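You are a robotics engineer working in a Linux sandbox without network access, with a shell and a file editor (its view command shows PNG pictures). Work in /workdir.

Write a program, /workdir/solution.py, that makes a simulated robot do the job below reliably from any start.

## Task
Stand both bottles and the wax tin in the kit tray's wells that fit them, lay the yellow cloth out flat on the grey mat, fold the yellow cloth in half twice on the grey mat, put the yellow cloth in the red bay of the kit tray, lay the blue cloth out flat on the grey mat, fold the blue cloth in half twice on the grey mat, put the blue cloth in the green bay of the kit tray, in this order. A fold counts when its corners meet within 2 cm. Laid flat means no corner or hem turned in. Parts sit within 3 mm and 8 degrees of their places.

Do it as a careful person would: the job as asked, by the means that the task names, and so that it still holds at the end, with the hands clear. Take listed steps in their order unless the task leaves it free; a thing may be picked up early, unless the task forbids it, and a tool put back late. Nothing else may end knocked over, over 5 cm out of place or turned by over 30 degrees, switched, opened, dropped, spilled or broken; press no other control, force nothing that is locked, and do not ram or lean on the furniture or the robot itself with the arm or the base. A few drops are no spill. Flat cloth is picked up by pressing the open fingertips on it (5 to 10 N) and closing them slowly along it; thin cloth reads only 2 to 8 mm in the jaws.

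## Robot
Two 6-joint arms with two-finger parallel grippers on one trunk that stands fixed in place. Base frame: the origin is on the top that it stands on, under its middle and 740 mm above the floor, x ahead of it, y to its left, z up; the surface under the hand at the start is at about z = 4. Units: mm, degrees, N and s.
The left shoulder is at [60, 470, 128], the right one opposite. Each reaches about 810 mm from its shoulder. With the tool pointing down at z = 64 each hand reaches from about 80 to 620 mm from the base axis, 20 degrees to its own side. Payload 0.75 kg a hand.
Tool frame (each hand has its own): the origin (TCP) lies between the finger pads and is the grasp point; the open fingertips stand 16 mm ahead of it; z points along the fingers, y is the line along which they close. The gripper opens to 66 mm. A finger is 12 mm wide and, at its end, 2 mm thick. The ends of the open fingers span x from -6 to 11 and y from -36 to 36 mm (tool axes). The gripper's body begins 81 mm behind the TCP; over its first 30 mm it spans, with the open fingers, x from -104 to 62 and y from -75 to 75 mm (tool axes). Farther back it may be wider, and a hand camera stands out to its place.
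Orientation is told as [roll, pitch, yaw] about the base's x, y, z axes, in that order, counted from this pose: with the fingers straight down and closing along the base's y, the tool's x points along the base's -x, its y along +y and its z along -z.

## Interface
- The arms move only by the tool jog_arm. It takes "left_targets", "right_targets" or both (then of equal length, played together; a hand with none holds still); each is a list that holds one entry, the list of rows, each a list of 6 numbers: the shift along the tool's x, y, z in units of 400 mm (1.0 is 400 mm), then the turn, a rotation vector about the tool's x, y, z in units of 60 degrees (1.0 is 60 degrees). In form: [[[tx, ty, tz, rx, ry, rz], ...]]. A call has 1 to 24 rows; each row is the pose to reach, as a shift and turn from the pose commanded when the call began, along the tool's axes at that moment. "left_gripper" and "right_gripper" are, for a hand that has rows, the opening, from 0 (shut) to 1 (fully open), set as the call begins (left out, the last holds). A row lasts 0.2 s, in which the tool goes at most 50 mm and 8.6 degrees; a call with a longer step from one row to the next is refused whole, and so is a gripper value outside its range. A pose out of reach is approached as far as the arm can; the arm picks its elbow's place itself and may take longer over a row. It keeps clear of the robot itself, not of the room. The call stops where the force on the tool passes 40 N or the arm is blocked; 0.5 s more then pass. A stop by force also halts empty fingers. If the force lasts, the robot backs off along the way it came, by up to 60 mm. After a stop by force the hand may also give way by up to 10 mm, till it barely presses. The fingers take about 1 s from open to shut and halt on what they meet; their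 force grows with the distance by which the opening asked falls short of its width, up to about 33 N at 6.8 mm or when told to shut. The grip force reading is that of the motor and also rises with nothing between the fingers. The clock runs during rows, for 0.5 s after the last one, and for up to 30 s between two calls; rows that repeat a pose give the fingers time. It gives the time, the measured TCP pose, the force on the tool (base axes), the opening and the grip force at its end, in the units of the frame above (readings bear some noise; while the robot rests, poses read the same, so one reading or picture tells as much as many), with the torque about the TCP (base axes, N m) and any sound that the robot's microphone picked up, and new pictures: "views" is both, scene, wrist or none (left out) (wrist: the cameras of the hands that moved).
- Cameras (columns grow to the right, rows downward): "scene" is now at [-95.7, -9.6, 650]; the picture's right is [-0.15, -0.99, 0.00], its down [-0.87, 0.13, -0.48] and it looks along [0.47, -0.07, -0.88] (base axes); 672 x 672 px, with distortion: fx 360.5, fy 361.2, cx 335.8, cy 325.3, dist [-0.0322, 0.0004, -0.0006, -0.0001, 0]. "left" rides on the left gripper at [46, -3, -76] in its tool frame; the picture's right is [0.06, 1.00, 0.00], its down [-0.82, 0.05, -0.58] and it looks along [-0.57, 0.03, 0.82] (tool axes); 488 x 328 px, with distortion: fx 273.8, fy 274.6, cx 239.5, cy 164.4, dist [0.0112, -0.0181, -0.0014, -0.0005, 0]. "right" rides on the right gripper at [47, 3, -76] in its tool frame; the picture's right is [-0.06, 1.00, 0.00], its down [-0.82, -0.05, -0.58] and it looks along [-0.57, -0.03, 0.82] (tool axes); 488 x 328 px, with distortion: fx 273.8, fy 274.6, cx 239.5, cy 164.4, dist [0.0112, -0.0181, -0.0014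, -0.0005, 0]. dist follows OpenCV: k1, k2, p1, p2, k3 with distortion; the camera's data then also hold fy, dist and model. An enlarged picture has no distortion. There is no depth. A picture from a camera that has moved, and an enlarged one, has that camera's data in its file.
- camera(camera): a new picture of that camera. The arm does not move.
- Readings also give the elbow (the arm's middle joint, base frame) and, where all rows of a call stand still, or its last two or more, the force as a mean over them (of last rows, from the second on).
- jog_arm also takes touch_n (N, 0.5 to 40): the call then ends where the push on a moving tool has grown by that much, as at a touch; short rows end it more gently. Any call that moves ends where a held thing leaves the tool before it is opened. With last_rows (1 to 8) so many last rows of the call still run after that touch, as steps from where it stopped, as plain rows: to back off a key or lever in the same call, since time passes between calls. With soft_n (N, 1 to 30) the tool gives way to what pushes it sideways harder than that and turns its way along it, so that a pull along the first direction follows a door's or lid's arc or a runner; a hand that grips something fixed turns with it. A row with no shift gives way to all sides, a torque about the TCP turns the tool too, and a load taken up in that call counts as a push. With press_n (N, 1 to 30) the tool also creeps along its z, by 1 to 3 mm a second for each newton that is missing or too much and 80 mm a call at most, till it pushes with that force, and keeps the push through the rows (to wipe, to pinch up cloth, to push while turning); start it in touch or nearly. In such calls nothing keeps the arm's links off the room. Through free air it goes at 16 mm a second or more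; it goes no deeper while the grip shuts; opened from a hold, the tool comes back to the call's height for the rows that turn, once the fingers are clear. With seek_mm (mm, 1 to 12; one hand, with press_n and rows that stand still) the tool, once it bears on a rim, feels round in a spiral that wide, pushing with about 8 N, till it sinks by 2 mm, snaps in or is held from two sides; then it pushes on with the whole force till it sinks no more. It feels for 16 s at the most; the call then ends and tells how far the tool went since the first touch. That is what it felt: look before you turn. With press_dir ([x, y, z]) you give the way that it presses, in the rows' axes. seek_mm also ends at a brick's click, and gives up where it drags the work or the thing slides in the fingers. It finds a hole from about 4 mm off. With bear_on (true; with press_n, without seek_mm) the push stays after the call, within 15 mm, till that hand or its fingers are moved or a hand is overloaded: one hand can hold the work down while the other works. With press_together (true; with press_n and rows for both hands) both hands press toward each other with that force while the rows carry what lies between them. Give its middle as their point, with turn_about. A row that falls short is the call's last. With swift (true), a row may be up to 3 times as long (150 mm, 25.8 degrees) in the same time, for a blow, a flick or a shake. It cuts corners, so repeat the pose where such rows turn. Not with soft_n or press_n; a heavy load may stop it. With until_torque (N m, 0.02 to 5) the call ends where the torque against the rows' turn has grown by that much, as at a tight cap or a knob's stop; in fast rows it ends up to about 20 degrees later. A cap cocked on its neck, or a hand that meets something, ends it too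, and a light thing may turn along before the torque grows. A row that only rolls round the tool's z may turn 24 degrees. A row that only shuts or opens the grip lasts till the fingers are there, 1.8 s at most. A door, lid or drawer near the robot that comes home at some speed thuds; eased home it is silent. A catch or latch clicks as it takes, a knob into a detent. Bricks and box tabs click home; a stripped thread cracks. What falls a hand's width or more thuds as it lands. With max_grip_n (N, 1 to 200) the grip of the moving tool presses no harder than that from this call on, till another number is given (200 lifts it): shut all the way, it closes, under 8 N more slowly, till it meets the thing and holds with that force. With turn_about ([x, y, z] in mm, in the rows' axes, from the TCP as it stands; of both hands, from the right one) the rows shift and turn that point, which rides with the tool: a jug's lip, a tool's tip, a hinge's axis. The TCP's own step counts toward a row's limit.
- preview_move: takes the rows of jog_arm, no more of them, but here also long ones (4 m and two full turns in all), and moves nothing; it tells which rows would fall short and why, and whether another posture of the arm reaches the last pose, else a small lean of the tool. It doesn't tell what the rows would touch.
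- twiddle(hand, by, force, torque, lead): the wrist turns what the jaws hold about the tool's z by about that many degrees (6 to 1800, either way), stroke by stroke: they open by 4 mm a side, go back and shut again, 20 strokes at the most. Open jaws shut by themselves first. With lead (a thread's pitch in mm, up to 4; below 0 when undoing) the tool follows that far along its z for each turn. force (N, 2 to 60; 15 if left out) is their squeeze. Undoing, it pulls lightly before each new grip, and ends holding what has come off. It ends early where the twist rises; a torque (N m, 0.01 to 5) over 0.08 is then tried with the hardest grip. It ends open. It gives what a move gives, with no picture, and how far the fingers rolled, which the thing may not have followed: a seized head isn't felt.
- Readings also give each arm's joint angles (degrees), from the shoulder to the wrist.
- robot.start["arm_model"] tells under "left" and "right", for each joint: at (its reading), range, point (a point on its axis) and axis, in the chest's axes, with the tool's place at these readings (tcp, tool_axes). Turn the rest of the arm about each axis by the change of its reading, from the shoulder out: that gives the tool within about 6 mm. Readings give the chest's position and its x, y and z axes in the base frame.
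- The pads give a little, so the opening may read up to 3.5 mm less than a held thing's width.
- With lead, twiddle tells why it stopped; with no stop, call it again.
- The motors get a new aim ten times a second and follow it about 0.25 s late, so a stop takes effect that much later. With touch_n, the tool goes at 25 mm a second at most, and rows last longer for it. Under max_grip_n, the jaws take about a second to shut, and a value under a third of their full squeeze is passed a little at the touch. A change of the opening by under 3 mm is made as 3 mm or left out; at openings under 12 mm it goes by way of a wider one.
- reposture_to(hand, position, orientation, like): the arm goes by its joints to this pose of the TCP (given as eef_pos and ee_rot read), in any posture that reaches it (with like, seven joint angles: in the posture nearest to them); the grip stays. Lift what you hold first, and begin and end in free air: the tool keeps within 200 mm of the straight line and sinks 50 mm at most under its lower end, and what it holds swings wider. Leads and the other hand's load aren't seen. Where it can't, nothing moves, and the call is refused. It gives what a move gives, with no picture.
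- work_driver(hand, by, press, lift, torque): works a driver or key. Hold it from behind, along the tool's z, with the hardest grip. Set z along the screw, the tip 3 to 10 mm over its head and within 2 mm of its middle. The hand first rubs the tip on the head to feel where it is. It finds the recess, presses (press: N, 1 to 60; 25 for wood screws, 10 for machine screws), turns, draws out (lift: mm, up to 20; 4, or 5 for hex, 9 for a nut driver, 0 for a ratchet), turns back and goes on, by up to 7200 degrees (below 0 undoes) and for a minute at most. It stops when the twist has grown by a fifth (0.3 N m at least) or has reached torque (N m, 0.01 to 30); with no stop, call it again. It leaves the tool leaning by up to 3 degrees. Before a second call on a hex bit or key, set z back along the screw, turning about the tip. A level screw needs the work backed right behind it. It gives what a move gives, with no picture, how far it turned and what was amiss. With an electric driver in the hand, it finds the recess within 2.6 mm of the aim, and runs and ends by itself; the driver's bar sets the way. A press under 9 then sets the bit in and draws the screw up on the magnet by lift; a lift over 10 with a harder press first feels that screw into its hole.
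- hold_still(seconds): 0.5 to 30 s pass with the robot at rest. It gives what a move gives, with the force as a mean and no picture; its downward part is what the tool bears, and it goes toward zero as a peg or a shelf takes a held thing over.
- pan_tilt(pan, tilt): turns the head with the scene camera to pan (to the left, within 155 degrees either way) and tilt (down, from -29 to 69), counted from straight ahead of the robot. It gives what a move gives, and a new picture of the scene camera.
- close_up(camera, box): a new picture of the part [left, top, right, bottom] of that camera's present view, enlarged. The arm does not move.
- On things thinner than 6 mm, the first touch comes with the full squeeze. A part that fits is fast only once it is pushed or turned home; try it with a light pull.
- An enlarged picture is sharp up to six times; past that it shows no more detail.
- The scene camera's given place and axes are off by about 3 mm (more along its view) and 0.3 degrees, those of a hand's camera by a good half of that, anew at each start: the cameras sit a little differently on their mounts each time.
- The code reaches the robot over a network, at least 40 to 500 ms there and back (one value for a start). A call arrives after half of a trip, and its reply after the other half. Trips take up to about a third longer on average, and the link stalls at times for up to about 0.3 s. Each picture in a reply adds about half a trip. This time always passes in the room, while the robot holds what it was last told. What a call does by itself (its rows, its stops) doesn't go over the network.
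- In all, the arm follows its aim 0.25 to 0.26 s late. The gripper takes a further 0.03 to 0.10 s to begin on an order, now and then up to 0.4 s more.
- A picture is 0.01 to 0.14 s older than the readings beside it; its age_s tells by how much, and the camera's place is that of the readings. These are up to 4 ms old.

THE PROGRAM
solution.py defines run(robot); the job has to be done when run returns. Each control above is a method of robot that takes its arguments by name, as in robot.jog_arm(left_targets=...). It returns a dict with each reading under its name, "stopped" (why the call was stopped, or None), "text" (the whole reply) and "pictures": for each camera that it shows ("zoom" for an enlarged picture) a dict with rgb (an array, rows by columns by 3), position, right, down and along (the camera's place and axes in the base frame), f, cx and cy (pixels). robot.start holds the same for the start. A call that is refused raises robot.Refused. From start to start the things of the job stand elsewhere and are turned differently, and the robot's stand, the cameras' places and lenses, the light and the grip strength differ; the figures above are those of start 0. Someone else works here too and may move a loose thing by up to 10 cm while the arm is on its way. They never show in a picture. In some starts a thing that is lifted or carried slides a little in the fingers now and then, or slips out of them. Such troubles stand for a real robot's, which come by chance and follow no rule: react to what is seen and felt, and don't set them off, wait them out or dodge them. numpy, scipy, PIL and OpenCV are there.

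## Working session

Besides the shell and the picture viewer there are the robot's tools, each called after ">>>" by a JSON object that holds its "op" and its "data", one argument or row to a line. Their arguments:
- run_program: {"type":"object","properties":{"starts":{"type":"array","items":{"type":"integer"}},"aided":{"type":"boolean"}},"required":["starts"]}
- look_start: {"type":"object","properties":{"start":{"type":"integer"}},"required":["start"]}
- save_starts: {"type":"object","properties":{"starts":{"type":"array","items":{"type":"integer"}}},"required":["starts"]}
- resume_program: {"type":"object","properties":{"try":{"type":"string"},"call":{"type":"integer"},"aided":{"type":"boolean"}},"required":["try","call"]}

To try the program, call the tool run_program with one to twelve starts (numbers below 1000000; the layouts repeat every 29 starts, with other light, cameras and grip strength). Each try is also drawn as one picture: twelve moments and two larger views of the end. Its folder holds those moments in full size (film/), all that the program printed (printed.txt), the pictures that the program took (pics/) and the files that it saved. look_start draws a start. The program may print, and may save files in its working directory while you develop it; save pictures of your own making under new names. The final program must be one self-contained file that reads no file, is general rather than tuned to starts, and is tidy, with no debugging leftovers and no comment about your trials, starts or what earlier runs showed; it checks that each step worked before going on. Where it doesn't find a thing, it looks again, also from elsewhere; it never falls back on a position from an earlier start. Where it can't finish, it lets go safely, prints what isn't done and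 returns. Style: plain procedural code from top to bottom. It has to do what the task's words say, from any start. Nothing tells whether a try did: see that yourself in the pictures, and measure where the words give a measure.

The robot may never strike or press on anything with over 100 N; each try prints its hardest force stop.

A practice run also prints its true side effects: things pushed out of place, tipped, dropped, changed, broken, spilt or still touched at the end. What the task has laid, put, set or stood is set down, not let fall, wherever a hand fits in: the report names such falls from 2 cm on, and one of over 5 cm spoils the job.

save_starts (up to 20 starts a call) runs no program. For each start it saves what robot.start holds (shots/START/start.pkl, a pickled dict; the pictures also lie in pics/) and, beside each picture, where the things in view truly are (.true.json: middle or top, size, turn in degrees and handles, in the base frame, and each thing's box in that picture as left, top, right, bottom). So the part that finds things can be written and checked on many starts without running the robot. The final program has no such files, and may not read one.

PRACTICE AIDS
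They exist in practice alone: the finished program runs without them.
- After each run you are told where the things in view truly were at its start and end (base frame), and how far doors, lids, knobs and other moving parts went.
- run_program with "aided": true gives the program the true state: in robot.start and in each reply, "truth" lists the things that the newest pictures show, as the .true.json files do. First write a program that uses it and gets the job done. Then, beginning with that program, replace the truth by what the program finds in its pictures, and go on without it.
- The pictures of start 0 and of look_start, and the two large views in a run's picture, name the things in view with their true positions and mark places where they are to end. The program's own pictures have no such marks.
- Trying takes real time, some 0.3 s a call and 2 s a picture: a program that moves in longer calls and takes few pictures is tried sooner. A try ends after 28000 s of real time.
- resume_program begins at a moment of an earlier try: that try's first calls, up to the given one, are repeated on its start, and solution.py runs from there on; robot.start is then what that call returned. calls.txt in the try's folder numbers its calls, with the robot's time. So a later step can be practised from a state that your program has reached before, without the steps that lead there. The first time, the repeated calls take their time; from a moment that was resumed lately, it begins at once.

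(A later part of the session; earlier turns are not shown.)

```bash
cd /workdir; cat src/p4_cloth.py src/p5_hold.py
```

```text
# ---------------------------------------------------------------- seeing cloth

CLOTH_SIZE = {"yellow": 253.0, "blue": 253.0}


def region_mask(camera, corners):
    """The pixels that show the inside of a polygon."""
    border = np.vstack([np.linspace(a, b, 12) for a, b in zip(corners, np.roll(corners, -1, 0))])
    mask = np.zeros(camera["rgb"].shape[:2], np.uint8)
    return cv2.fillPoly(mask, [project(camera, border).round().astype(np.int32)], 1) > 0


def free_table():
    """The table to the left of the tray."""
    near, far = placed([[-TRAY_SIZE[0] / 2, TRAY_SIZE[1] / 2 + 4], [TRAY_SIZE[0] / 2, TRAY_SIZE[1] / 2 + 4]], state["tray"])
    return np.insert([[10, near[1]], near, far, [745, far[1]], [745, 560], [10, 560]], 2, 0, 1)


def cloth_mask(camera, colour, region):
    _, hue, saturation, value = balanced(camera)
    if colour == "yellow":
        mask = (hue > 34) & (hue < 85) & (saturation > 0.24) & (value > 0.15)
    else:
        mask = (hue > 195) & (hue < 240) & (saturation > 0.22) & (value > 0.12)
    return biggest(opened(mask & region_mask(camera, region), 3))


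def cloth_shape(camera, colour, z, region):
    """The cloth's outline at height z (anticlockwise, a point each mm), its area and its tips; None if unseen."""
    mask = cloth_mask(camera, colour, region)
    if mask.sum() < 300:
        return None
    contour = max(cv2.findContours(mask.astype(np.uint8), cv2.RETR_EXTERNAL, cv2.CHAIN_APPROX_NONE)[0], key=len)
    ring = on_plane(camera, gaussian_filter1d(contour[:, 0].astype(float), 1.2, axis=0, mode="wrap"), z)[:, :2]
    area = cv2.contourArea(ring.astype(np.float32), True)
    ring = ring[::1 if area > 0 else -1]
    ring = np.vstack([ring, ring[:1]])
    walked = np.r_[0, np.cumsum(np.linalg.norm(np.diff(ring, axis=0), axis=1))]
    outline = np.stack([np.interp(np.arange(walked[-1]), walked, ring[:, k]) for k in (0, 1)], 1)
    light = cv2.GaussianBlur(camera["rgb"].astype(np.float32).mean(2), (0, 0), 1.5)
    shape = {"outline": outline, "area": abs(area), "middle": on_plane(camera, np.argwhere(mask)[::7, ::-1], z).mean(0)[:2]}
    shape["tips"] = find_tips(outline, lambda points: sample(light, project(camera, np.insert(points, 2, z, -1))))
    return shape


def fit_line(points):
    """A point on the best line through the points, its way from the first to the last, and the scatter."""
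    middle = points.mean(0)
    _, spread, axes = np.linalg.svd(points - middle, full_matrices=False)
    return middle, axes[0] * np.sign(axes[0] @ (points[-1] - points[0])), spread[1] / np.sqrt(len(points))


def cross(a, b):
    return a[..., 0] * b[..., 1] - a[..., 1] * b[..., 0]


def crossing(first, second):
    return first[0] + first[1] * cross(second[0] - first[0], second[1]) / (cross(first[1], second[1]) + 1e-9)


def find_tips(outline, light_at):
    """The pointed places of an outline. Each is rated by how much it looks like a corner of one flat layer."""
    ahead, behind = np.roll(outline, -16, 0) - outline, np.roll(outline, 16, 0) - outline
    angles = np.degrees(np.arctan2(cross(ahead, behind), (ahead * behind).sum(1))) % 360
    tips = []
    for index in np.flatnonzero((angles == minimum_filter1d(angles, 25, mode="wrap")) & (angles < 140)):
        sides = [fit_line(outline.take(index + way * np.arange(5, 28), 0, mode="wrap")) for way in (1, -1)]
        place, angle = outline[index], (heading(sides[1][1]) - heading(sides[0][1])) % 360
        blunt = distance(crossing(*sides), place)
        spokes = toward(heading(sides[0][1]) + angle * np.linspace(0.18, 0.82, 9)).T
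        light = light_at(place + np.arange(9, 34, 2)[:, None, None] * spokes)
        uneven = np.std(light) / np.mean(light)
        flaws = [(angle - 90) / 16, max(blunt - 1.2, 0) / 1.6, (sides[0][2] + sides[1][2]) / 1.2, uneven / 0.05]
        tips.append({"place": place, "index": index, "angle": angle, "sides": [side[1] for side in sides], "flaws": flaws,
                     "inward": toward(heading(sides[0][1]) + angle / 2), "clean": 1 / (1 + np.sum(np.square(flaws)) / 2)})
    return tips


def quadrilateral(outline):
    """The corners (near left, near right, far right, far left) where the outline's four main sides cross."""
    corners = cv2.boxPoints(cv2.minAreaRect(outline.astype(np.float32))).astype(float)
    corners = corners[np.argsort([(heading(corner - corners.mean(0)) - 90) % 360 for corner in corners])]
    for band in (30, 12, 5):
        lines = []
        for a, b in zip(corners, np.roll(corners, -1, 0)):
            along, off = (outline - a) @ unit(b - a) / distance(a, b), cross(unit(b - a), outline - a)
            near = np.flatnonzero((np.abs(along - 0.5) < 0.38) & (np.abs(off) < band))
            lines.append(fit_line(outline[near[np.argsort(along[near])]]) if len(near) > 20 else (a, unit(b - a)))
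        corners = np.array([crossing(lines[k - 1], lines[k]) for k in range(4)])
    return corners


def squared_up(shape):
    """Add to a shape its quadrilateral, the sides' lengths, and how far the outline strays from corners and sides."""
    corners, outline = quadrilateral(shape["outline"]), shape["outline"]
    ends = list(zip(corners, np.roll(corners, -1, 0)))
    off = np.min([cross(unit(b - a), outline - a) for a, b in ends], 0)
    from_corners = np.linalg.norm(outline[:, None] - corners, axis=2)
    return dict(shape, corners=corners, sides=np.array([distance(a, b) for a, b in ends]), missing=from_corners.min(0),
                ragged=np.abs(off[from_corners.min(1) > 25]).max(initial=0))


def see_cloth(colour, lift=1.5):
    """The shape of a cloth that lies on the table, from an enlarged picture."""
    park(*HANDS)
    for _ in range(3):
        rough = cloth_shape(scene_picture(), colour, MAT_TOP, free_table())
        if rough:
            camera = scene_zoom(np.insert(rough["outline"], 2, MAT_TOP, 1))
            shape = cloth_shape(camera, colour, surface(rough["middle"]) + lift, free_table())
            if shape and shape["area"] > 0.1 * CLOTH_SIZE[colour] ** 2:
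                report(colour, squared_up(shape))
                return squared_up(shape)
    raise GiveUp(f"the {colour} cloth was not found")


# ---------------------------------------------------------------- holding cloth

HAND_BOXES = np.array([[[-20, -36, -45], [15, 36, 16]], [[-35, -62, -81], [30, 62, -45]], [[25, -24, -81], [66, 24, -58]],
                       [[-45, -75, -135], [68, 75, -81]], [[-122, -28, -150], [-45, 28, -81]],
                       [[-50, -50, -240], [50, 50, -135]]], float)
HAND_POINTS = np.vstack([np.stack(np.meshgrid(*np.linspace(*box, 4).T), -1).reshape(-1, 3) for box in HAND_BOXES])
OPTION = {}


def clearance(poses):
    """Room between the two grippers."""
    room = []
    for a, b in ((poses["left"], poses["right"]), (poses["right"], poses["left"])):
        points = ((HAND_POINTS @ axes_of(a).T + a[:3] - b[:3]) @ axes_of(b))[:, None]
        outside = np.maximum(np.maximum(HAND_BOXES[:, 0] - points, points - HAND_BOXES[:, 1]), 0)
        room.append(np.linalg.norm(outside, axis=2).min())
    return min(room)


def surface(place):
    """Height of the top under a place: the mat or the table."""
    mat = state["mat"]
    local = turn_z(-mat[2])[:2, :2] @ (np.asarray(place)[:2] - mat[:2])
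    return MAT_TOP if np.abs(local).max() < MAT_SIZE / 2 else 0.0


def tip_pose(point, yaw, lean=(0.0, 0.0)):
    """The pose whose fingertips are at point."""
    p = pose(point, point[2], yaw, lean)
    return shifted(p, -TIP * axes_of(p)[:, 2])


def tip_of(p):
    return p[:3] + TIP * axes_of(p)[:, 2]


def holding_pose(hand, point, yaw, tilt=(0.0, 0.0), least=(0.0, 0.0)):
    """Fingertips at point and leaning by least and by what the reach leaves of tilt, or away from the shoulder."""
    out = outward(hand, point)
    ways = [(lean, share) for lean in range(0, 76, 3) for share in (1, 0.85, 0.7, 0.5, 0.25, 0)[:6 if np.any(tilt) else 1]]
    for lean, share in sorted(ways, key=lambda way: way[0] - 30 * way[1]):
        p = tip_pose(point, np.clip(yaw, out - 150, out + 150), lean * toward(out) + share * np.array(tilt) + least)
        if reachable(hand, p, 14) and (HAND_POINTS[64:] @ axes_of(p)[2]).min() + p[2] > 14:
            return p
    raise Setback("out of reach")


def holding_poses(points, yaws, tilts=None):
    """Poses for the hands, leaning apart as far as they need."""
    middle = np.mean(list(points.values()), 0)
    for apart in range(0, 41, 4):
        poses = {hand: holding_pose(hand, point, yaws[hand], tilts[hand] if tilts else (0, 0), apart * unit((middle - point)[:2]))
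                 for hand, point in points.items()}
        if len(poses) == 1 or clearance(poses) > 16:
            return poses
    raise Setback("no room for both hands")


def pinch_pose(hand, place, yaw, least=0):
    """Both fingertips level on the top at place, or None if that is out of reach."""
    out = outward(hand, place)
    yaw = out + wrap(yaw - out)
    way = toward(yaw) * np.sign(toward(yaw) @ toward(out))
    for lean in range(least, 41, 4):
        slant = np.sin(np.radians(lean))
        p = tip_pose(np.r_[place[:2] + 12 * slant * way, surface(place) + 6 * slant], yaw, lean * way)
        if reachable(hand, p, 14) and reachable(hand, shifted(p, [0, 0, 70]), 4):
            return p
    return None


def press(hands, rows, gaps=None, force=5, **options):
    stay(hands, rows, gaps, press_n=force, **options)


def descend(poses, heights, **options):
    """Come down over the poses by way of these heights, making up for the joints' lag on each leg."""
    for height in heights:
        for hand in poses:
            resync(hand)
        move({hand: shifted(p, [0, 0, height]) for hand, p in poses.items()}, pace=max(8, height * 1.5), **(options if height == heights[-1] else {}))


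def jaw_line(p, inward):
    """The level direction along which the jaws close, counted the way that inward points."""
    line = unit(axes_of(p)[:2, 1])
    return line * np.sign(line @ inward)


def holds(hands):
    return all(gap(hand) > 0.55 for hand in hands)


def touch_down(poses, heights, force):
    """Come down on the poses until the fingertips press with that force. An arm is the stiffer the nearer its hand is."""
    descend(poses, heights)
    for hand in poses:
        resync(hand)
    move({hand: shifted(p, [0, 0, -distance(p, state["arm"][hand]["shoulder"]) ** 2 / 55000]) for hand, p in poses.items()}, pace=7)
    for rows in (3, 2):
        press(poses, rows, force=force)


def pinch(poses, widths, inwards, force=7, sweep=1.0):
    """Press the open fingertips on the cloth; the inner one pins it while the outer one sweeps its edge up.

    A hand that feels nothing bites deeper, leaning more on the finger that slid. Returns by how much it bit deeper.
    """
    inwards = {hand: jaw_line(p, inwards[hand]) for hand, p in poses.items()}
    deeper, tilts, empty = dict.fromkeys(poses, 0), dict.fromkeys(poses, 1.2 * sweep), list(poses)
    travel(raised(poses, 70), widths)
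    for more in (0, 4, 10):
        wider = {hand: min(widths[hand] + more, FULL_GAP) for hand in empty}
        if more:
            rise(empty, 30)
            stay(empty, 2, wider)
        touch_down({hand: shifted(poses[hand], np.r_[sweep * more / 2 * inwards[hand], 0, 0, tilts[hand] * inwards[hand]])
                    for hand in empty}, (32, 14), force)
        before = {hand: where(hand) for hand in empty}
        follow({hand: [shifted(before[hand], np.r_[sweep * (wider[hand] / 2 + 3) * inwards[hand], -2] * share) for share in (0.7, 1, 1)]
                for hand in empty}, dict.fromkeys(empty, 0), press_n=force)
        stay(empty, 2, dict.fromkeys(empty, 0))
        print("   PINCH", more, [(hand[0], gap(hand), round((where(hand) - before[hand])[:2] @ inwards[hand])) for hand in empty])
        deeper.update(dict.fromkeys(empty, more))
        empty = [hand for hand in empty if not holds([hand])]
        if not empty:
            return deeper
        for hand in empty:
            tilts[hand] += np.sign((where(hand) - before[hand])[:2] @ inwards[hand]) * (1.2 if more else 2)
    raise Setback("the cloth was not caught")


def carry(*steps, **options):
    """Move the hands that hold cloth through steps, each of which holds a pose for each hand."""
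    stopped = move({hand: [step[hand] for step in steps] for hand in steps[0]}, **options)
    if stopped or not all(gap(hand) > 0.15 for hand in steps[0]):
        raise Setback(stopped or "the cloth slipped out")


def raised(poses, by):
    return {hand: shifted(p, [0, 0, by]) for hand, p in poses.items()}


def rise(hands, by=80):
    move({hand: shifted(state["aim"][hand], [0, 0, by]) for hand in hands}, pace=20)


def let_go():
    """Lower what the hands still hold, open them and draw them up."""
    for hand in HANDS:
        resync(hand)
    for hand in HANDS:
        point, p = tip_of(where(hand)), where(hand)
        if holds([hand]) and gap(hand) < 14 and point[2] > 45:
            move({hand: shifted(p, [0, 0, 40 - point[2]])}, pace=25)
    stay(HANDS, 3, dict.fromkeys(HANDS, 30))
    move({hand: at_height(state["aim"][hand], max(state["aim"][hand][2], 140)) for hand in HANDS}, pace=25)


def glide(poses, by):
    """Shift the hands from the poses at a steady height. A soft joint that turns back lets the hand sag at first."""
    for share, sag in ((1 / 3, 5.5), (2 / 3, 2), (1, 0)):
        for hand in poses:
            resync(hand)
        move({hand: shifted(p, np.r_[share * by[hand], sag * np.clip(0.2 - unit(by[hand]) @ toward(outward(hand, p)), 0, 1)])
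              for hand, p in poses.items()}, pace=8)


def set_down(poses, inwards, stroke):
    """Bring the held edges down to their poses, open the jaws a little and slide them off outwards."""
    descend(poses, (8, 0))
    stay(poses, 2, dict.fromkeys(poses, 13))
    glide(poses, {hand: -(stroke + 8) * jaw_line(p, inwards[hand]) for hand, p in poses.items()})
    rise(poses, 70)


def flat_pinch(hand, place, line):
    """The handiest pose with both fingertips on the top at place and the jaws along line."""
    ways = [p for p in (pinch_pose(hand, place, heading(line) + turn) for turn in (90, -90)) if p is not None]
    if not ways:
        raise Setback("out of reach")
    return min(ways, key=lambda p: abs(p[3] - outward(hand, place)))


def stroke_flat(tip, hand, far):
    """Hold the cloth down with the other hand, and stroke a corner flat from far inside it."""
    other, inward = HANDS[hand == "left"], tip["inward"]
    poses = {hand: flat_pinch(hand, tip["place"] + far * inward, inward), other: flat_pinch(other, tip["place"] + 280 * inward, inward)}
    travel(raised(poses, 60), dict.fromkeys(HANDS, 0))
    touch_down(poses, (22,), 2)
    press([other], 4, force=14, bear_on=True)
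    if OPTION["iron"] == "contact":
        for _ in range(3):
            left = (tip_of(where(hand))[:2] - tip["place"]) @ inward
            if left < 4:
                break
            move({hand: shifted(state["aim"][hand], tip["place"] - 10 * inward - tip_of(where(hand))[:2])}, pace=7, press_n=1)
    else:
        glide({hand: at_height(poses[hand], where(hand)[2] + OPTION["iron"])}, {hand: -(far - 3) * inward})
        press([hand], 4, force=3)
    print("   STROKE", round((tip_of(where(hand))[:2] - tip["place"]) @ inward), round(cross(inward, tip_of(where(hand))[:2] - tip["place"])))
    for each in HANDS:
        resync(each)
    rise(HANDS, 60)


def slide(shape, by):
    """Press a closed fingertip of each hand on the flat cloth and draw it along."""
    ahead = shape["corners"].mean(0) + [85 * by[0] / np.abs(by).sum(), 0]
    places = {hand: ahead + [0, 100 * SIDE[hand]] for hand in HANDS}
    poses = {hand: flat_pinch(hand, places[hand], [0, 1]) for hand in HANDS}
    travel(raised(poses, 60), dict.fromkeys(poses, 0))
    touch_down(poses, (20,), 3)
    move({hand: shifted(state["aim"][hand], by + 4 * unit(by)) for hand in poses}, pace=8, press_n=3)
    rise(poses, 60)


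def pull_taut():
    """Draw the hands apart until the cloth between them is taut. Returns how far apart the fingertips then are."""
    for hand in ("left", "right", "left"):
        before = where(hand)
        apart = axes_of(state["aim"][hand]).T @ [0, SIDE[hand], 0]
        stay([hand], 14, press_n=2, press_dir=apart.round(4).tolist())
        if distance(before, where(hand)) < 25:
            break
    return distance(*[tip_of(where(hand)) for hand in HANDS])
```

```bash
cd /workdir; cat src/p6_spread.py src/p7_fold.py
```

```text
# ---------------------------------------------------------------- spreading a cloth

def bite_of(tip):
    """How far inside and outside a tip the two fingers come down."""
    return tip.get("bite") or (34.0, 9.0)


def corner_pinches(hand, tip):
    """The ways in which a hand can pinch a tip of the cloth, as (cost, pose), best first."""
    bite = bite_of(tip)
    place = tip["place"] + tip["inward"] * (bite[0] - bite[1]) / 2
    ways = []
    for skew in (0, 25, -25, 50, -50):
        for yaw in heading(tip["inward"]) + skew + np.array([90, -90]):
            for least in (0, 8, 16, 24):
                p = pinch_pose(hand, place, yaw, least)
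                if p is not None and off_tray(place + np.outer([-1, 1], toward(yaw + 90)) * sum(bite) / 2).min() > 14:
                    ways.append((abs(skew) / 25 + np.linalg.norm(p[4:]) / 30 + abs(p[3] - outward(hand, place)) / 200, p))
    return sorted(ways, key=lambda way: way[0])


def landing_yaw(hand, p, inward, turn, way):
    """The yaw that lays a corner, pinched at p, with its other face up, once the cloth is turned and faces way along x."""
    facing_way = turn + wrap(heading([way, 0]) - heading(jaw_line(p, inward)) - turn)
    return p[3] + facing_way + 45 * way * SIDE[hand]


def pair_pinch(tips, middle):
    """The cost, the poses at which the hands pinch their tips together, and the yaws at which they lay them; or None."""
    across = tips["left"]["place"] - tips["right"]["place"]
    turn, way = wrap(90 - heading(across)), np.sign(cross(middle - tips["right"]["place"], across))
    ways = {hand: [] for hand in HANDS}
    for hand in HANDS:
        for cost, p in corner_pinches(hand, tips[hand]):
            yaw = landing_yaw(hand, p, tips[hand]["inward"], turn, way)
            twist = abs(yaw - outward(hand, state["mat"][:2] + [0, 110 * SIDE[hand]]))
            if twist < 135:
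                ways[hand].append((cost + twist / 400, p, yaw))
    for left, right in sorted(((a, b) for a in ways["left"] for b in ways["right"]), key=lambda pair: pair[0][0] ** 2 + pair[1][0] ** 2)[:300]:
        poses = {"left": left[1], "right": right[1]}
        closed = {hand: shifted(p, 18 * jaw_line(p, tips[hand]["inward"])) for hand, p in poses.items()}
        if clearance(closed) > 10 and clearance(poses) > 10:
            return {"cost": left[0] + right[0], "tips": tips, "turn": turn, "way": way,
                    "poses": poses, "yaws": {"left": left[2], "right": right[2]}}
    return None


def pair_merit(a, b, size, round_trip):
    """How likely two tips are neighbouring corners: clean ones, with one straight hem between them."""
    walk = abs(wrap(a["index"] - b["index"], round_trip))
    return (np.hypot(a["clean"], 0.2) * np.hypot(b["clean"], 0.2) * (distance(a["place"], b["place"]) / walk) ** 3
            * np.interp(walk / size, [0.5, 0.95, 1.04, 1.12], [0.2, 1, 1, 0.03]))


def stretched(plan, middle, z, span, share=1.0):
    """The hands' poses with the cloth between them, when they have made that share of the turn which lines it up."""
    half = span / 2 * toward(90 - (1 - share) * plan["turn"])
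    return holding_poses({hand: np.r_[middle + SIDE[hand] * half, z] for hand in HANDS},
                         {hand: p[3] + share * (plan["yaws"][hand] - p[3]) for hand, p in plan["poses"].items()})


def lifting_steps(plan, size):
    """The steps from a pinch of two tips to where the cloth hangs free over the mat."""
    ends = [tip["place"] + bite_of(tip)[0] * jaw_line(plan["poses"][hand], tip["inward"]) for hand, tip in plan["tips"].items()]
    between, over = np.mean(ends, 0), np.array([np.clip(state["mat"][0], 300, 360), state["mat"][1]])
    return [stretched(plan, between + share * (over - between), z, distance(*ends) - 12, share)
            for share, z in ((0, 90), (0.25, 190), (0.5, size + 10), (0.75, size + 30), (1, size + 30))]


def best_pair(shape, tips, size):
    """The best way to take two tips together, with its merit; or None."""
    pairs = [(pair_merit(a, b, size, len(shape["outline"])), a, b) for a in tips for b in tips
             if a["place"][1] - b["place"][1] > -0.25 * distance(a["place"], b["place"]) and distance(a["place"], b["place"]) > 100]
    best = None
    for merit, a, b in sorted(pairs, key=lambda pair: -pair[0])[:10]:
        if best and best["merit"] > merit:
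            break
        plan = pair_pinch({"left": a, "right": b}, shape["middle"])
        if plan and (not best or merit / (1 + plan["cost"] / 4) > best["merit"]):
            try:
                best = dict(plan, merit=merit / (1 + plan["cost"] / 4), lift=lifting_steps(plan, size))
            except Setback:
                continue
    return best


def corner_tips(shape):
    """The corners of a shape's quadrilateral as tips."""
    corners, tips = shape["corners"], []
    for k, corner in enumerate(corners):
        sides = [unit(corners[k - 3] - corner), unit(corners[k - 1] - corner)]
        tips.append({"place": corner, "sides": sides, "inward": unit(sum(sides)), "clean": 1 / (1 + (shape["missing"][k] / 20) ** 2),
                     "index": np.linalg.norm(shape["outline"] - corner, axis=1).argmin()})
    return tips


def hang_and_trail(shape, size):
    """Lift the cloth by one tip so that it falls open, and draw it out across the mat."""
    options = [(tip["clean"] / (1 + cost / 4), hand, tip, p) for tip in shape["tips"] for hand in HANDS
               for cost, p in corner_pinches(hand, tip)[:1]]
    if not options:
        raise GiveUp("the cloth is out of reach")
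    _, hand, tip, p = max(options, key=lambda option: option[0])
    pinch({hand: p}, {hand: sum(bite_of(tip))}, {hand: tip["inward"]})
    mat = state["mat"]
    tail, head = (np.array([215, -110]), np.array([370, 190])) if hand == "left" else (np.array([220, 170]), mat[:2] + [70, -120])
    yaw = outward(hand, head) + wrap(p[3] + heading(head - tail) - heading(jaw_line(p, tip["inward"])) - outward(hand, head))
    yaw = np.clip(yaw, outward(hand, head) - 130, outward(hand, head) + 130)
    long = 1.36 * size
    carry({hand: shifted(p, [0, 0, 60])}, {hand: holding_pose(hand, [*(0.8 * p[:2] + 0.2 * tail), long], (p[3] + yaw) / 2)},
          {hand: holding_pose(hand, [*tail, long + 20], yaw)}, pace=30, rest=3)
    tilt = 25 * unit(tail - head)
    carry(*[{hand: holding_pose(hand, [*(tail + share * (head - tail)), z], yaw, share * tilt)}
            for share, z in ((0.2, long - 70), (0.75, 70), (1, 30))], pace=25)
    set_down({hand: holding_pose(hand, [*head, surface(head) + 8], yaw, tilt)}, {hand: unit(tail - head)}, bite_of(tip)[0])
    return [(head + 20 * unit(head - tail), tip["clean"])]


def pinch_pair(plan):
    return pinch(plan["poses"], {hand: sum(bite_of(plan["tips"][hand])) for hand in HANDS}, {hand: plan["tips"][hand]["inward"] for hand in HANDS})


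def lay_middle():
    """The place on the mat at which both hands reach a flat cloth best."""
    mat = state["mat"]
    return mat[:2] + np.clip([370, -25] - mat[:2], -12, 12)


def stretch_and_lay(plan, size):
    """Lift the cloth by two tips, stretch it between the hands and draw it down on the mat, over the mat's edge."""
    pinch_pair(plan)
    carry(*plan["lift"], pace=30)
    taut = pull_taut() - 4
    span, middle, way = min(taut, size - 20), lay_middle(), plan["way"]
    inset = np.clip((size - span) / 2, 15, 30)
    start = np.array([max(state["mat"][0] - way * (MAT_SIZE / 2 + 55), 135 if span > 170 else 220), middle[1]])
    end = middle + [way * (size / 2 - inset - 10), 0]
    print("   SPAN", round(taut), "way", way, [gap(hand) for hand in HANDS])
    carry(stretched(plan, start - [way * 15, 0], size + 30, span), pace=25, rest=3)
    places = {hand: end + [0, SIDE[hand] * span / 2] for hand in HANDS}
    inwards = {hand: unit([-way, -SIDE[hand]]) for hand in HANDS}
    downs = holding_poses({hand: np.r_[places[hand], MAT_TOP + 8] for hand in HANDS}, plan["yaws"],
                          {hand: 25 * inwards[hand] for hand in HANDS})
    carry(*[stretched(plan, start + [way * far, 0], size - drop, span) for far, drop in ((0, 10), (50, 45), (110, 95))],
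          stretched(plan, end - [way * 70, 0], 65, span), raised(downs, 16), pace=20)
    set_down(downs, inwards, 1.4 * inset)
    return [(places[hand] - 25 * inwards[hand], plan["tips"][hand]["clean"] * (1 if size - 80 < taut < size - 20 else 0.4)) for hand in HANDS]


def on_mat(points, margin=0.0):
    mat = state["mat"]
    return np.abs((np.asarray(points) - mat[:2]) @ turn_z(mat[2])[:2, :2]).max() < MAT_SIZE / 2 - margin


def nearly_flat(shape, size):
    return np.abs(shape["sides"] / size - 1).max() < 0.08 and shape["area"] > 0.88 * size ** 2


def lies_flat(shape, size):
    return np.abs(shape["sides"] / size - 1).max() < 0.04 and shape["ragged"] < 10 and shape["missing"].max() < 12


def spread(colour, rounds=14):
    """Lay a cloth out flat on the mat. Returns its shape."""
    size, known, curled = CLOTH_SIZE[colour], [], None
    for _ in range(rounds):
        shape = see_cloth(colour)
        try:
            if nearly_flat(shape, size):
                if curled:
                    for k, tip in enumerate(corner_tips(shape)):
                        if k in curled or shape["missing"][k] > 9:
                            print("   PRESS", k)
                            stroke_flat(tip, "left" if k in (0, 3) else "right", np.clip(2 * shape["missing"][k] + 18, 42, 80))
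                    curled = None
                    continue
                if lies_flat(shape, size):
                    if on_mat(shape["corners"], 3):
                        return shape
                    slide(shape, lay_middle() - shape["corners"].mean(0))
                    continue
            for tip in shape["tips"]:
                tip["clean"] = max([tip["clean"]] + [0.6 * clean for place, clean in known if distance(place, tip["place"]) < 30])
            pair = best_pair(shape, shape["tips"], size)
            print("   PAIR", pair and ([t["place"].round().tolist() for t in pair["tips"].values()], round(pair["merit"], 3)))
            if pair and pair["merit"] > (0.04 if known else 0.1):
                known, curled = stretch_and_lay(pair, size), (2, 3) if pair["way"] > 0 else (0, 1)
            else:
                known = hang_and_trail(shape, size)
        except (Setback, state["robot"].Refused) as trouble:
            print("   SETBACK", trouble)
            let_go()
            known = []
    return see_cloth(colour)


# ---------------------------------------------------------------- folding and stowing a cloth

def edge_at(shape, place, inward):
    """Where the outline crosses the line through place along inward."""
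    offset = shape["outline"] - place
    near = (np.abs(cross(inward, offset)) < 6) & (np.abs(offset @ inward) < 30)
    return place + inward * np.median(offset[near] @ inward) if near.any() else place


def scoop(hand, edge, inward, depth, yaw=None):
    """Take all layers of an edge. Returns the hand's pose, and the place of the cloth that it pins."""
    place = edge + inward * (depth - 8) / 2
    p = flat_pinch(hand, place, inward) if yaw is None else pinch_pose(hand, place, yaw)
    deeper = pinch({hand: shifted(p, np.r_[0, 0, 0, 0, 2.5 * inward])}, {hand: depth + 8}, {hand: inward}, 12)[hand]
    return p, edge + (depth + deeper) * inward


def drape(places, pinches, back, end, hang):
    """Lift the cloth by the line that the hands hold, so that its halves hang together, and draw it down, edges trailing back."""
    middle = np.mean(list(places.values()), 0)

    def held(centre, z, tilt=0.0):
        return holding_poses({hand: np.r_[centre + place - middle, MAT_TOP + z] for hand, place in places.items()},
                             {hand: p[3] for hand, p in pinches.items()}, dict.fromkeys(places, tilt * back))

    drag = OPTION["drag"]
    carry(held(middle, 70), held(middle, hang + 24), pace=15)
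    carry(held(end + (hang + drag + 15) * back, hang + 24), pace=15, rest=3, views="wrist")
    held_state()
    stroke = 125 - hang
    downs = {hand: shifted(p, stroke * back) for hand, p in held(end - stroke * back, 9, 25).items()}
    carry(*[held(end + far * back, z, tilt) for far, z, tilt in (
        (hang + drag, hang + 8, 0), (hang + 0.4 * drag - 8, hang - 12, 0), (0.62 * hang + 0.15 * drag, 0.62 * hang, 8), (32, 34, 18))],
        raised(downs, 12), pace=15)
    set_down(downs, dict.fromkeys(places, back), stroke)


def leaning_pinch(hand, place, yaw, lean):
    """The pose that leans so, with the lowest point of the fingertips on the mat at place."""
    slant = np.sin(np.radians(np.linalg.norm(lean)))
    return facing(hand, tip_pose(np.r_[place + 12 * slant * unit(lean), MAT_TOP + 6 * slant], yaw, lean))


def fold_flat(shape):
    """Fold the flat cloth about its middle line along x, with the fold to the right."""
    near_left, near_right, far_right, far_left = shape["corners"]
    along, back = unit(far_left + far_right - near_left - near_right), unit(near_left + far_left - near_right - far_right)
    places = {"left": edge_at(shape, (near_left + near_right) / 2, along) + OPTION["inset"] * along,
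              "right": edge_at(shape, (far_left + far_right) / 2, -along) - OPTION["inset"] * along}
    poses = {"left": pinch_pose("left", places["left"], heading(-along)), "right": pinch_pose("right", places["right"], heading(along))}
    width = OPTION["width"]
    pinch(poses, dict.fromkeys(HANDS, width), dict.fromkeys(HANDS, back), 10, 0)
    drape(places, poses, back, np.array([np.clip(340, state["mat"][0] - 25, state["mat"][0] + 25), -40]), 125 - width / 2)


def fold_again(shape):
    """Fold the folded cloth about its middle line along y, with the fold toward the robot.

    The right hand lifts the closed side and draws it away. That raises a ridge of both layers, which the left hand takes at the open side.
    """
    near_left, near_right, far_right, far_left = shape["corners"]
    back, across = unit(far_left + far_right - near_left - near_right), unit(near_left + far_left - near_right - far_right)
    width, high, far = OPTION["pleat"], OPTION["tent"], OPTION["pull"]
    spine = edge_at(shape, (near_right + far_right) / 2, across) + 9 * across
    p = leaning_pinch("right", spine, heading(OPTION["ry"] * across), 10 * across)
    pinch({"right": p}, {"right": width}, {"right": back}, 10, 0)
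    for share in (0, 0.5, 1):
        carry({"right": tip_pose(np.r_[spine - share * far * across, MAT_TOP + high], p[3], (24 + 12 * share) * across)}, pace=10)
        tent_state(shape)
    apex = np.r_[spine - far * across, MAT_TOP + min(high, OPTION["low"])]
    carry({"right": tip_pose(apex, p[3], 36 * across)}, pace=10)
    ridge = apex[:2] + 96 * across
    q = leaning_pinch("left", ridge, heading(-across), -OPTION["ll"] * across)
    travel(raised({"left": q}, 70), {"left": FULL_GAP})
    tent_state(shape)
    touch_down({"left": q}, (32, 14), 2)
    resync("left")
    move({"left": shifted(where("left"), [0, 0, 5])}, pace=5, rest=1)
    print("   HOVER", (tip_of(where("left")) - tip_of(q)).round(1))
    stay(["left"], 6, {"left": 0}, views="wrist")
    print("   RIDGE", gap("left"))
    if not holds(["left"]):
        raise Setback("the ridge was not caught")
    places = {"left": ridge + 3 * across, "right": apex[:2]}
    drape(places, {"left": q, "right": p}, back, np.array([max(state["mat"][0] - 110, 270), np.mean(list(places.values()), 0)[1]]), 125 - width / 2)


def stow(shape, felt):
    """Take the folded cloth by its spine, turn it to the tray and draw it into its bay."""
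    left, right, _, _ = shape["corners"]
    inward, tray, middle = toward(heading(left - right) - 90), state["tray"], shape["corners"].mean(0)
    p, held = scoop("right", edge_at(shape, (left + right) / 2, inward), inward, OPTION["bite"], heading(inward) - 90 + 180 * OPTION["flip"])
    back = toward(tray[2] + 90)
    turn, arm = wrap(heading(back) - heading(inward)), distance(middle, held) + 10
    carry(*[{"right": holding_pose("right", np.r_[middle - (arm + 20 * share) * toward(heading(inward) + share * turn), MAT_TOP + 14], p[3] + share * turn)}
            for share in (0, 0.25, 0.5, 0.75, 1)], pace=12)
    tent_state(shape)
    end = placed(BAYS[felt], tray) - back * (arm - 2)
    yaw = p[3] + turn
    carry({"right": holding_pose("right", np.r_[middle - (arm + 45) * back, 50], yaw)}, {"right": holding_pose("right", np.r_[end + 180 * back, 72], yaw)}, pace=20)
    resync("right")
    down = facing("right", tip_pose(np.r_[end, TRAY_FLOOR + 12], yaw, -10 * back))
    carry({"right": holding_pose("right", np.r_[end + 60 * back, 66], yaw)}, raised({"right": down}, 20), pace=15)
    set_down({"right": down}, {"right": back}, 12)
```

```bash
cd /workdir; cat dev/e18.py dev/log1.py dev/common.py dev/resume.py dev/keys.py dev/build.sh dev/sim.py dev/g.sh; cat dev/harness.py; ls runs | tail -5; ls runs/024* | head -30
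```

```text
def see_stowed(colour,felt):
    park(*HANDS); locate_tray(); b=placed(BAYS[felt],state['tray'])
    scene_zoom(square_of(np.r_[b,0],BAY_SIZE,5)); t=truth(colour+' cloth')
    print('   STOWED',gaps_of(colour),own(colour)[:,2],t['lies_open'],(np.array(t['corners'])[:,:2]+state['shift'][:2]-b).round().tolist(),t['top_z'])
def dump(colour,felt):
    shape=see_cloth(colour); p=flat_pinch('right',shape['middle'],[0,1]) if distance(shape['middle'],(60,-470))<620 else None
    if p is None: return
    pinch({'right':p},{'right':60},{'right':np.array([0,1.])},12,0); b=placed(BAYS[felt],state['tray'])
    carry({'right':holding_pose('right',np.r_[p[:2],270],p[3])},{'right':holding_pose('right',np.r_[b,270],p[3])},{'right':holding_pose('right',np.r_[b,60],p[3])}); let_go()
def note(tag,colour):
    print('   OWN',tag,own(colour)[state['order']].round().astype(int).tolist())
def tent_state(shape):
    m=shape['corners'].mean(0); scene_zoom(np.array([[m[0]+a,m[1]+b,z] for a in (-135,135) for b in (-150,70) for z in (0,50)]))
    c=own(state['colour'])[state['order']]
    print('   TENT',tip_of(where('right')).round().tolist(),c.round().astype(int).tolist(),'open L %.0f R %.0f'%(distance(c[0],c[3]),distance(c[1],c[2])))
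def do_cloth(colour,felt,k):
    size=CLOTH_SIZE[colour]; state['colour']=colour; locate_tray()
    shape=spread(colour,8)
    if not nearly_flat(shape,size): raise GiveUp('not flat')
    c=own(colour); state['order']=[int(np.argmin([distance(p,q) for p in c])) for q in shape['corners']]; note('flat',colour)
    print('   FOLD1'); fold_flat(shape)
    shape=see_cloth(colour,3); note('one',colour)
    if shape['area']>.62*size**2: raise GiveUp('not folded')
    print('   FOLD2'); fold_again(shape)
    shape=see_cloth(colour,5); note('two',colour)
    if shape['area']>.36*size**2: raise GiveUp('not folded')
    print('   STOW'); locate_tray(); stow(shape,felt); see_stowed(colour,felt); note('bay',colour)
def run(robot):
    setup(robot); k=which(robot)
    for n,(colour,felt) in enumerate((('yellow',RED),('blue',GREEN))):
        if n and state['reply']['time']>560: return
        OPTION.update(iron=('contact',2,'contact',4)[(k+n)%4 if k<6 else (k+n+1)%4],width=(44,58)[(k//2+n)%2],drag=45,inset=14,pleat=(44,60)[k//6%2],tent=(20,40,65)[(k+n)%3],low=(22,45)[k//3%2],ry=-1,ll=28,pull=(70,100)[(k//4+n)%2],bite=40,flip=0)
        print('   CASE',k,colour,' '.join(f'{a}={b}' for a,b in OPTION.items()))
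        try: do_cloth(colour,felt,k)
        except (GiveUp,Setback,robot.Refused) as e:
            print('   GIVEUP',e); let_go()
            try:
                if not n: dump(colour,felt)
            except (GiveUp,Setback,robot.Refused) as e: let_go()
def corner_looks(colour,shape):
    c=own(colour); o=shape['outline']; n=len(o); out=[]
    for i in range(4):
        j=int(np.argmin([distance(p,shape['corners'][i]) for p in c])); eye=state['scene']['position']; q=(eye+(c[j]-eye)*(5.5-eye[2])/(c[j,2]-eye[2]))[:2]
        k=np.linalg.norm(o-q,axis=1).argmin()
        a=min(np.degrees(np.arccos(np.clip(unit(o[(m+9)%n]-o[m%n])@unit(o[(m-9)%n]-o[m%n]),-1,1))) for m in range(k-3,k+4)); d=distance(o[k],q); z=c[j,2]-surface(c[j])
        out.append(('X' if (a>138 or d>=5) and z<9 else 'U' if (a>125 or d>=5) and z>=9 else 'm' if a>118 else 'o',round(a),round(d),round(z),j))
    return out
def gaps_of(colour):
    c=own(colour); return sorted(round(float(np.linalg.norm(c[i]-c[j]))) for i in range(4) for j in range(i))
def report(colour,shape):
    t=truth(colour+' cloth')
    if not t: print('   SEEN',colour,'area %.2f'%(shape['area']/CLOTH_SIZE[colour]**2),shape['sides'].round(),shape['missing'].round(),round(shape['ragged'])); return
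    print('   SEEN',colour,'area %.2f'%(shape['area']/CLOTH_SIZE[colour]**2),shape['sides'].round(),shape['missing'].round(),'rag %.0f'%shape['ragged'],'|',t['lies_open'],'top',t['top_z'],
          ' '.join('%s%d/%d/%d'%c[:4] for c in corner_looks(colour,shape)) if t['lies_open']>0.85 else 'D%s z%s'%(gaps_of(colour),own(colour)[:,2]))
def held_state():
    c=own(state['colour'])
    print('   HOLD',[(h[0],gap(h),(c[np.argmin(np.linalg.norm(c-tip_of(where(h)),axis=1))]-tip_of(where(h))).round().tolist()) for h in HANDS if where(h)[2]<200],c[:,2])
def setup(robot):
    if robot.start['time']>0:
        key=min(RESUME,key=lambda k:abs(k[0]-robot.start['time'])+abs(k[1]-robot.start['left_eef_pos'][0]))
        state.update(RESUME[key],robot=robot,reply=robot.start); state['resumed']={k:state[k] for k in('mount','scene')}
        for h in HANDS: resync(h)
        print('   RESUMED',state['case'],key,robot.start['time']); return
    wake(robot); park(*HANDS); survey()
    for h in HANDS[::-1]: calibrate_hand(h)
    state['shift']=np.r_[state['mat'][:2]-truth('grey mat')['top'][:2],0]
def which(robot):
    key=[round(v,1) for v in robot.start['left_eef_pos']]
    return KEYS.index(key) if key in KEYS else 0
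def own(colour): return np.array(truth(colour+' cloth')['own_corners'])+state['shift']
RESUME={}
KEYS=[[347.8, 53.5, 211.3], [346.4, 64.4, 211.3], [343.7, 75.5, 211.2], [347.6, 57.9, 211.0], [344.8, 71.9, 211.5], [341.5, 86.9, 211.5], [338.0, 98.7, 211.7], [350.3, 39.3, 210.7], [276.6, 81.3, 274.7], [344.7, 72.7, 211.5], [349.5, 44.7, 211.5], [343.6, 76.1, 235.1], [343.2, 80.1, 211.8], [339.6, 95.1, 257.7], [342.3, 85.5, 211.0], [342.8, 78.4, 211.7], [338.8, 99.3, 254.4], [338.4, 96.8, 212.0], [288.9, 5.4, 211.2], [339.9, 93.2, 211.7], [340.8, 89.8, 211.7], [335.4, 108.7, 212.0], [350.1, 43.6, 211.3], [281.3, 61.4, 266.7], [288.4, 0.8, 211.1], [341.8, 86.4, 212.1], [341.4, 87.4, 211.6], [287.6, 15.2, 211.0], [346.5, 64.1, 211.3], [347.7, 55.8, 210.9], [341.3, 89.1, 211.9], [343.9, 74.8, 211.1], [346.3, 67.0, 211.9], [342.3, 82.0, 211.4], [341.7, 85.6, 211.9], [336.4, 105.7, 254.9], [352.1, 27.9, 211.0], [336.5, 104.1, 251.3], [346.5, 65.1, 211.6], [339.0, 95.9, 211.9]]
#!/bin/bash
# build.sh [experiment]  -> solution.py with harness
cd /workdir
if [ -n "$1" ]; then cat $(ls src/p*.py | grep -v p9_) "$@" dev/harness.py > solution.py; else cat src/p*.py dev/harness.py > solution.py; fi
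python3 -m py_compile solution.py && rm -rf __pycache__; date
python3 dev/check.py
# dry run of planning functions on a logged state
import sys; sys.path.insert(0,'/workdir/dev')
from load import *
exec(open('/workdir/solution.py').read().split('# ======== dev harness')[0])
L=log(runs(20)[int(sys.argv[1])]); i=[i for i,d in enumerate(L) if 'do_cloth' in d['stack']][0]
state.update(pickle.loads(L[i-1]['state'])); state['reply']=[d for d in L[:i] if d['what']=='jog_arm'][-1]
import time
class R:
    rows=0
    def jog_arm(s,**kw):
        r=dict(state['reply'],stopped=None)
        for h in HANDS:
            if h+'_targets' in kw:
                rows=np.array([[0]*6]+kw[h+'_targets'][0]); st=np.linalg.norm(np.diff(rows[:,:3],axis=0),axis=1).max()*400
                rot=Rotation.from_rotvec(rows[:,3:]*60,degrees=True); tu=np.degrees((rot[:-1].inv()*rot[1:]).magnitude()).max()
                assert st<50 and tu<8.6,(st,tu)
                p,a=state['command'][h]; r[h+'_eef_pos']=p+a@rows[-1,:3]*400; r[h+'_ee_rot']=Rotation.from_matrix(a@rot[-1].as_matrix()@FINGERS_DOWN).as_euler('xyz',degrees=True); r[h+'_finger_gap']=1.5; r[h+'_gripper_force']=30; r[h+'_joint angles']=np.insert(inverse(h,r[h+'_eef_pos'],a@rot[-1].as_matrix())[0],2,0)
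                n=len(rows)-1
        old=state['reply']; state['reply']=r; P={h:where(h) for h in HANDS}; state['reply']=old; s.rows+=n
        s.worst=min(s.worst,clearance(P)); s.at=[f.name for f in __import__('traceback').extract_stack()][-5:-1] if s.worst==clearance(P) else getattr(s,'at',0); s.bad+=[(h,P[h].round(),joints_for(h,P[h])[0][3:].round(),round(joints_for(h,P[h])[1])) for h in HANDS if not reachable(h,P[h],0)]
        return r
state['robot']=R(); held_state=lambda:0
def square(mid,turn=0,half=(126.5,126.5)):
    c=placed(np.array([[-1,1],[-1,-1],[1,-1],[1,1]])*half,np.r_[mid,turn]); o=np.vstack([np.linspace(a,b,int(distance(a,b)),endpoint=False) for a,b in zip(c,np.roll(c,-1,0))])
    return squared_up({'outline':o,'middle':np.array(mid,float),'area':253.**2})
def attempt(name,f):
    r=state['robot']; r.worst=999; r.bad=[]; r.rows=0; t=time.time()
    try: f()
    except Setback as e: _p('SETBACK',e)
    park(*HANDS); _p(name,'clear %.0f'%r.worst,'rows',r.rows,'cpu %.1f'%(time.time()-t),r.bad[:2],r.at if r.worst<12 else '')
_p=print; print=lambda *a:0; scene_zoom=lambda *a:0
if __name__=='__main__':
  for h in HANDS: resync(h)
  _p([(read_joints(h).round(),state['reply'][h+'_joint angles']) for h in HANDS])
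  m=lay_middle(); sh=square(m,5); T=corner_tips(sh); _p(state['mat'])
  tent_state=lambda s:0
  OPTION.update(iron='contact',width=58,bite=40,drag=45,inset=14,pleat=60,tent=65,low=70,pull=100,flip=0)
  for k in range(4): attempt('iron',lambda:stroke_flat(T[k],'left' if k in (0,3) else 'right',80))
  attempt('fold1',lambda:fold_flat(sh))
  half=square([np.clip(340,m[0]-25,m[0]+25),-5],3,(126,63))
  for t,l,pl,ry,ll in ((65,70,100,-1,30),(20,25,70,-1,30),(40,45,100,-1,26),(20,25,70,1,36)):
    OPTION.update(tent=t,low=l,pull=pl,ry=ry,ll=ll); attempt('fold2',lambda:fold_again(half))
  pk=square([max(state['mat'][0]-110,270)+35,-100],3,(63,63))
  for felt in (RED,GREEN): attempt('stow',lambda:stow(pk,felt))
#!/bin/bash
# g.sh run pattern
for r in $(ls -d /workdir/runs/$1_* | sort -V); do echo "== ${r##*_}"; grep -E "$2" $r/log.txt | sed 's/^ *//; s/\. / /g; s/\.\]/]/g; s/  */ /g; s/\[ /[/g' | cut -c1-${3:-170}; done


# ======== dev harness
import pickle as _pk, time as _tm, builtins as _bi, traceback as _tb, sys as _sys
np.set_printoptions(linewidth=200,suppress=True,precision=1)
_LOG=[]; _TXT=open('log.txt','w'); _PICS={}
def print(*a):
    _TXT.write(' '.join(str(x) for x in a)+'\n'); _TXT.flush()
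def truth(name):
    for d in _LOG[::-1]:
        for t in d.get('truth') or []:
            if t['name']==name: return t
def _keep(r,what,args):
    d={k:v for k,v in r.items() if k not in('pictures','text')}
    d['pictures']={}
    for c,p in (r.get('pictures') or {}).items():
        d['pictures'][c]={k:v for k,v in p.items() if k!='rgb'}; d['pictures'][c]['n']=_PICS.get(c,0); _PICS[c]=_PICS.get(c,0)+1
    d['text']=r.get('text','')[:600] if what=='jog_arm' and ('press_n' in args or r.get('stopped')) else ''; d['what']=what; d['args']=args; d['wall']=_tm.time()
    d['stack']=[f.name for f in _tb.extract_stack() if f.filename.endswith('solution.py')][2:-2]
    d['state']=_pk.dumps({k:v for k,v in state.items() if k not in('robot','reply','scene','mount')})
    _LOG.append(d); return d
class _Spy:
    def __init__(s,r): s.r=r; s.start=r.start; s.Refused=r.Refused; _keep(r.start,'start',{})
    def __getattr__(s,name):
        def call(**kw):
            t=_tm.time(); r=getattr(s.r,name)(**kw); d=_keep(r,name,kw)
            line=f"#{len(_LOG)-1} {'>'.join(x for x in d['stack'][-5:] if x not in('follow',))} {name if name!='jog_arm' else ''} t={r.get('time')} w={_tm.time()-t:.0f}"
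            line+=''.join(f" {c}:{p['n']}" for c,p in d['pictures'].items())
            if name=='jog_arm':
                old=state['reply']; state['reply']=r
                for h in HANDS:
                    if h+'_targets' in kw: line+=f" |{h[0]} n{len(kw[h+'_targets'][0])} {where(h)} F{r[h+'_ft_force']} g{r[h+'_finger_gap']}/{r[h+'_gripper_force']}"
                state['reply']=old
                if r['stopped']: line+=' STOP '+r['stopped'][:120]
            print(line)
            return r
        return call
def tell(*names):
    for n in names:
        t=truth(n)
        if t: print('   TRUTH',n,t.get('own_corners',t.get('centre')),t.get('lies_open'),t.get('top_z',t.get('tilt')))
_inner=run
def run(robot):
    try: _inner(_Spy(robot))
    except Exception:
        print(_tb.format_exc()); _bi.print(_tb.format_exc()[-300:])
    finally: _pk.dump(_LOG,open('log.pkl','wb'))
024_start5
024_start6
024_start7
024_start8
024_start9
runs/024_start0:
calls.txt
film
film.png
log.pkl
log.txt
pics
printed.txt
solution.py

runs/024_start1:
calls.txt
film
film.png
log.pkl
log.txt
pics
printed.txt
solution.py

runs/024_start10:
calls.txt
film
film.png
log.pkl
log.txt
pics
printed.txt
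solution.py
```

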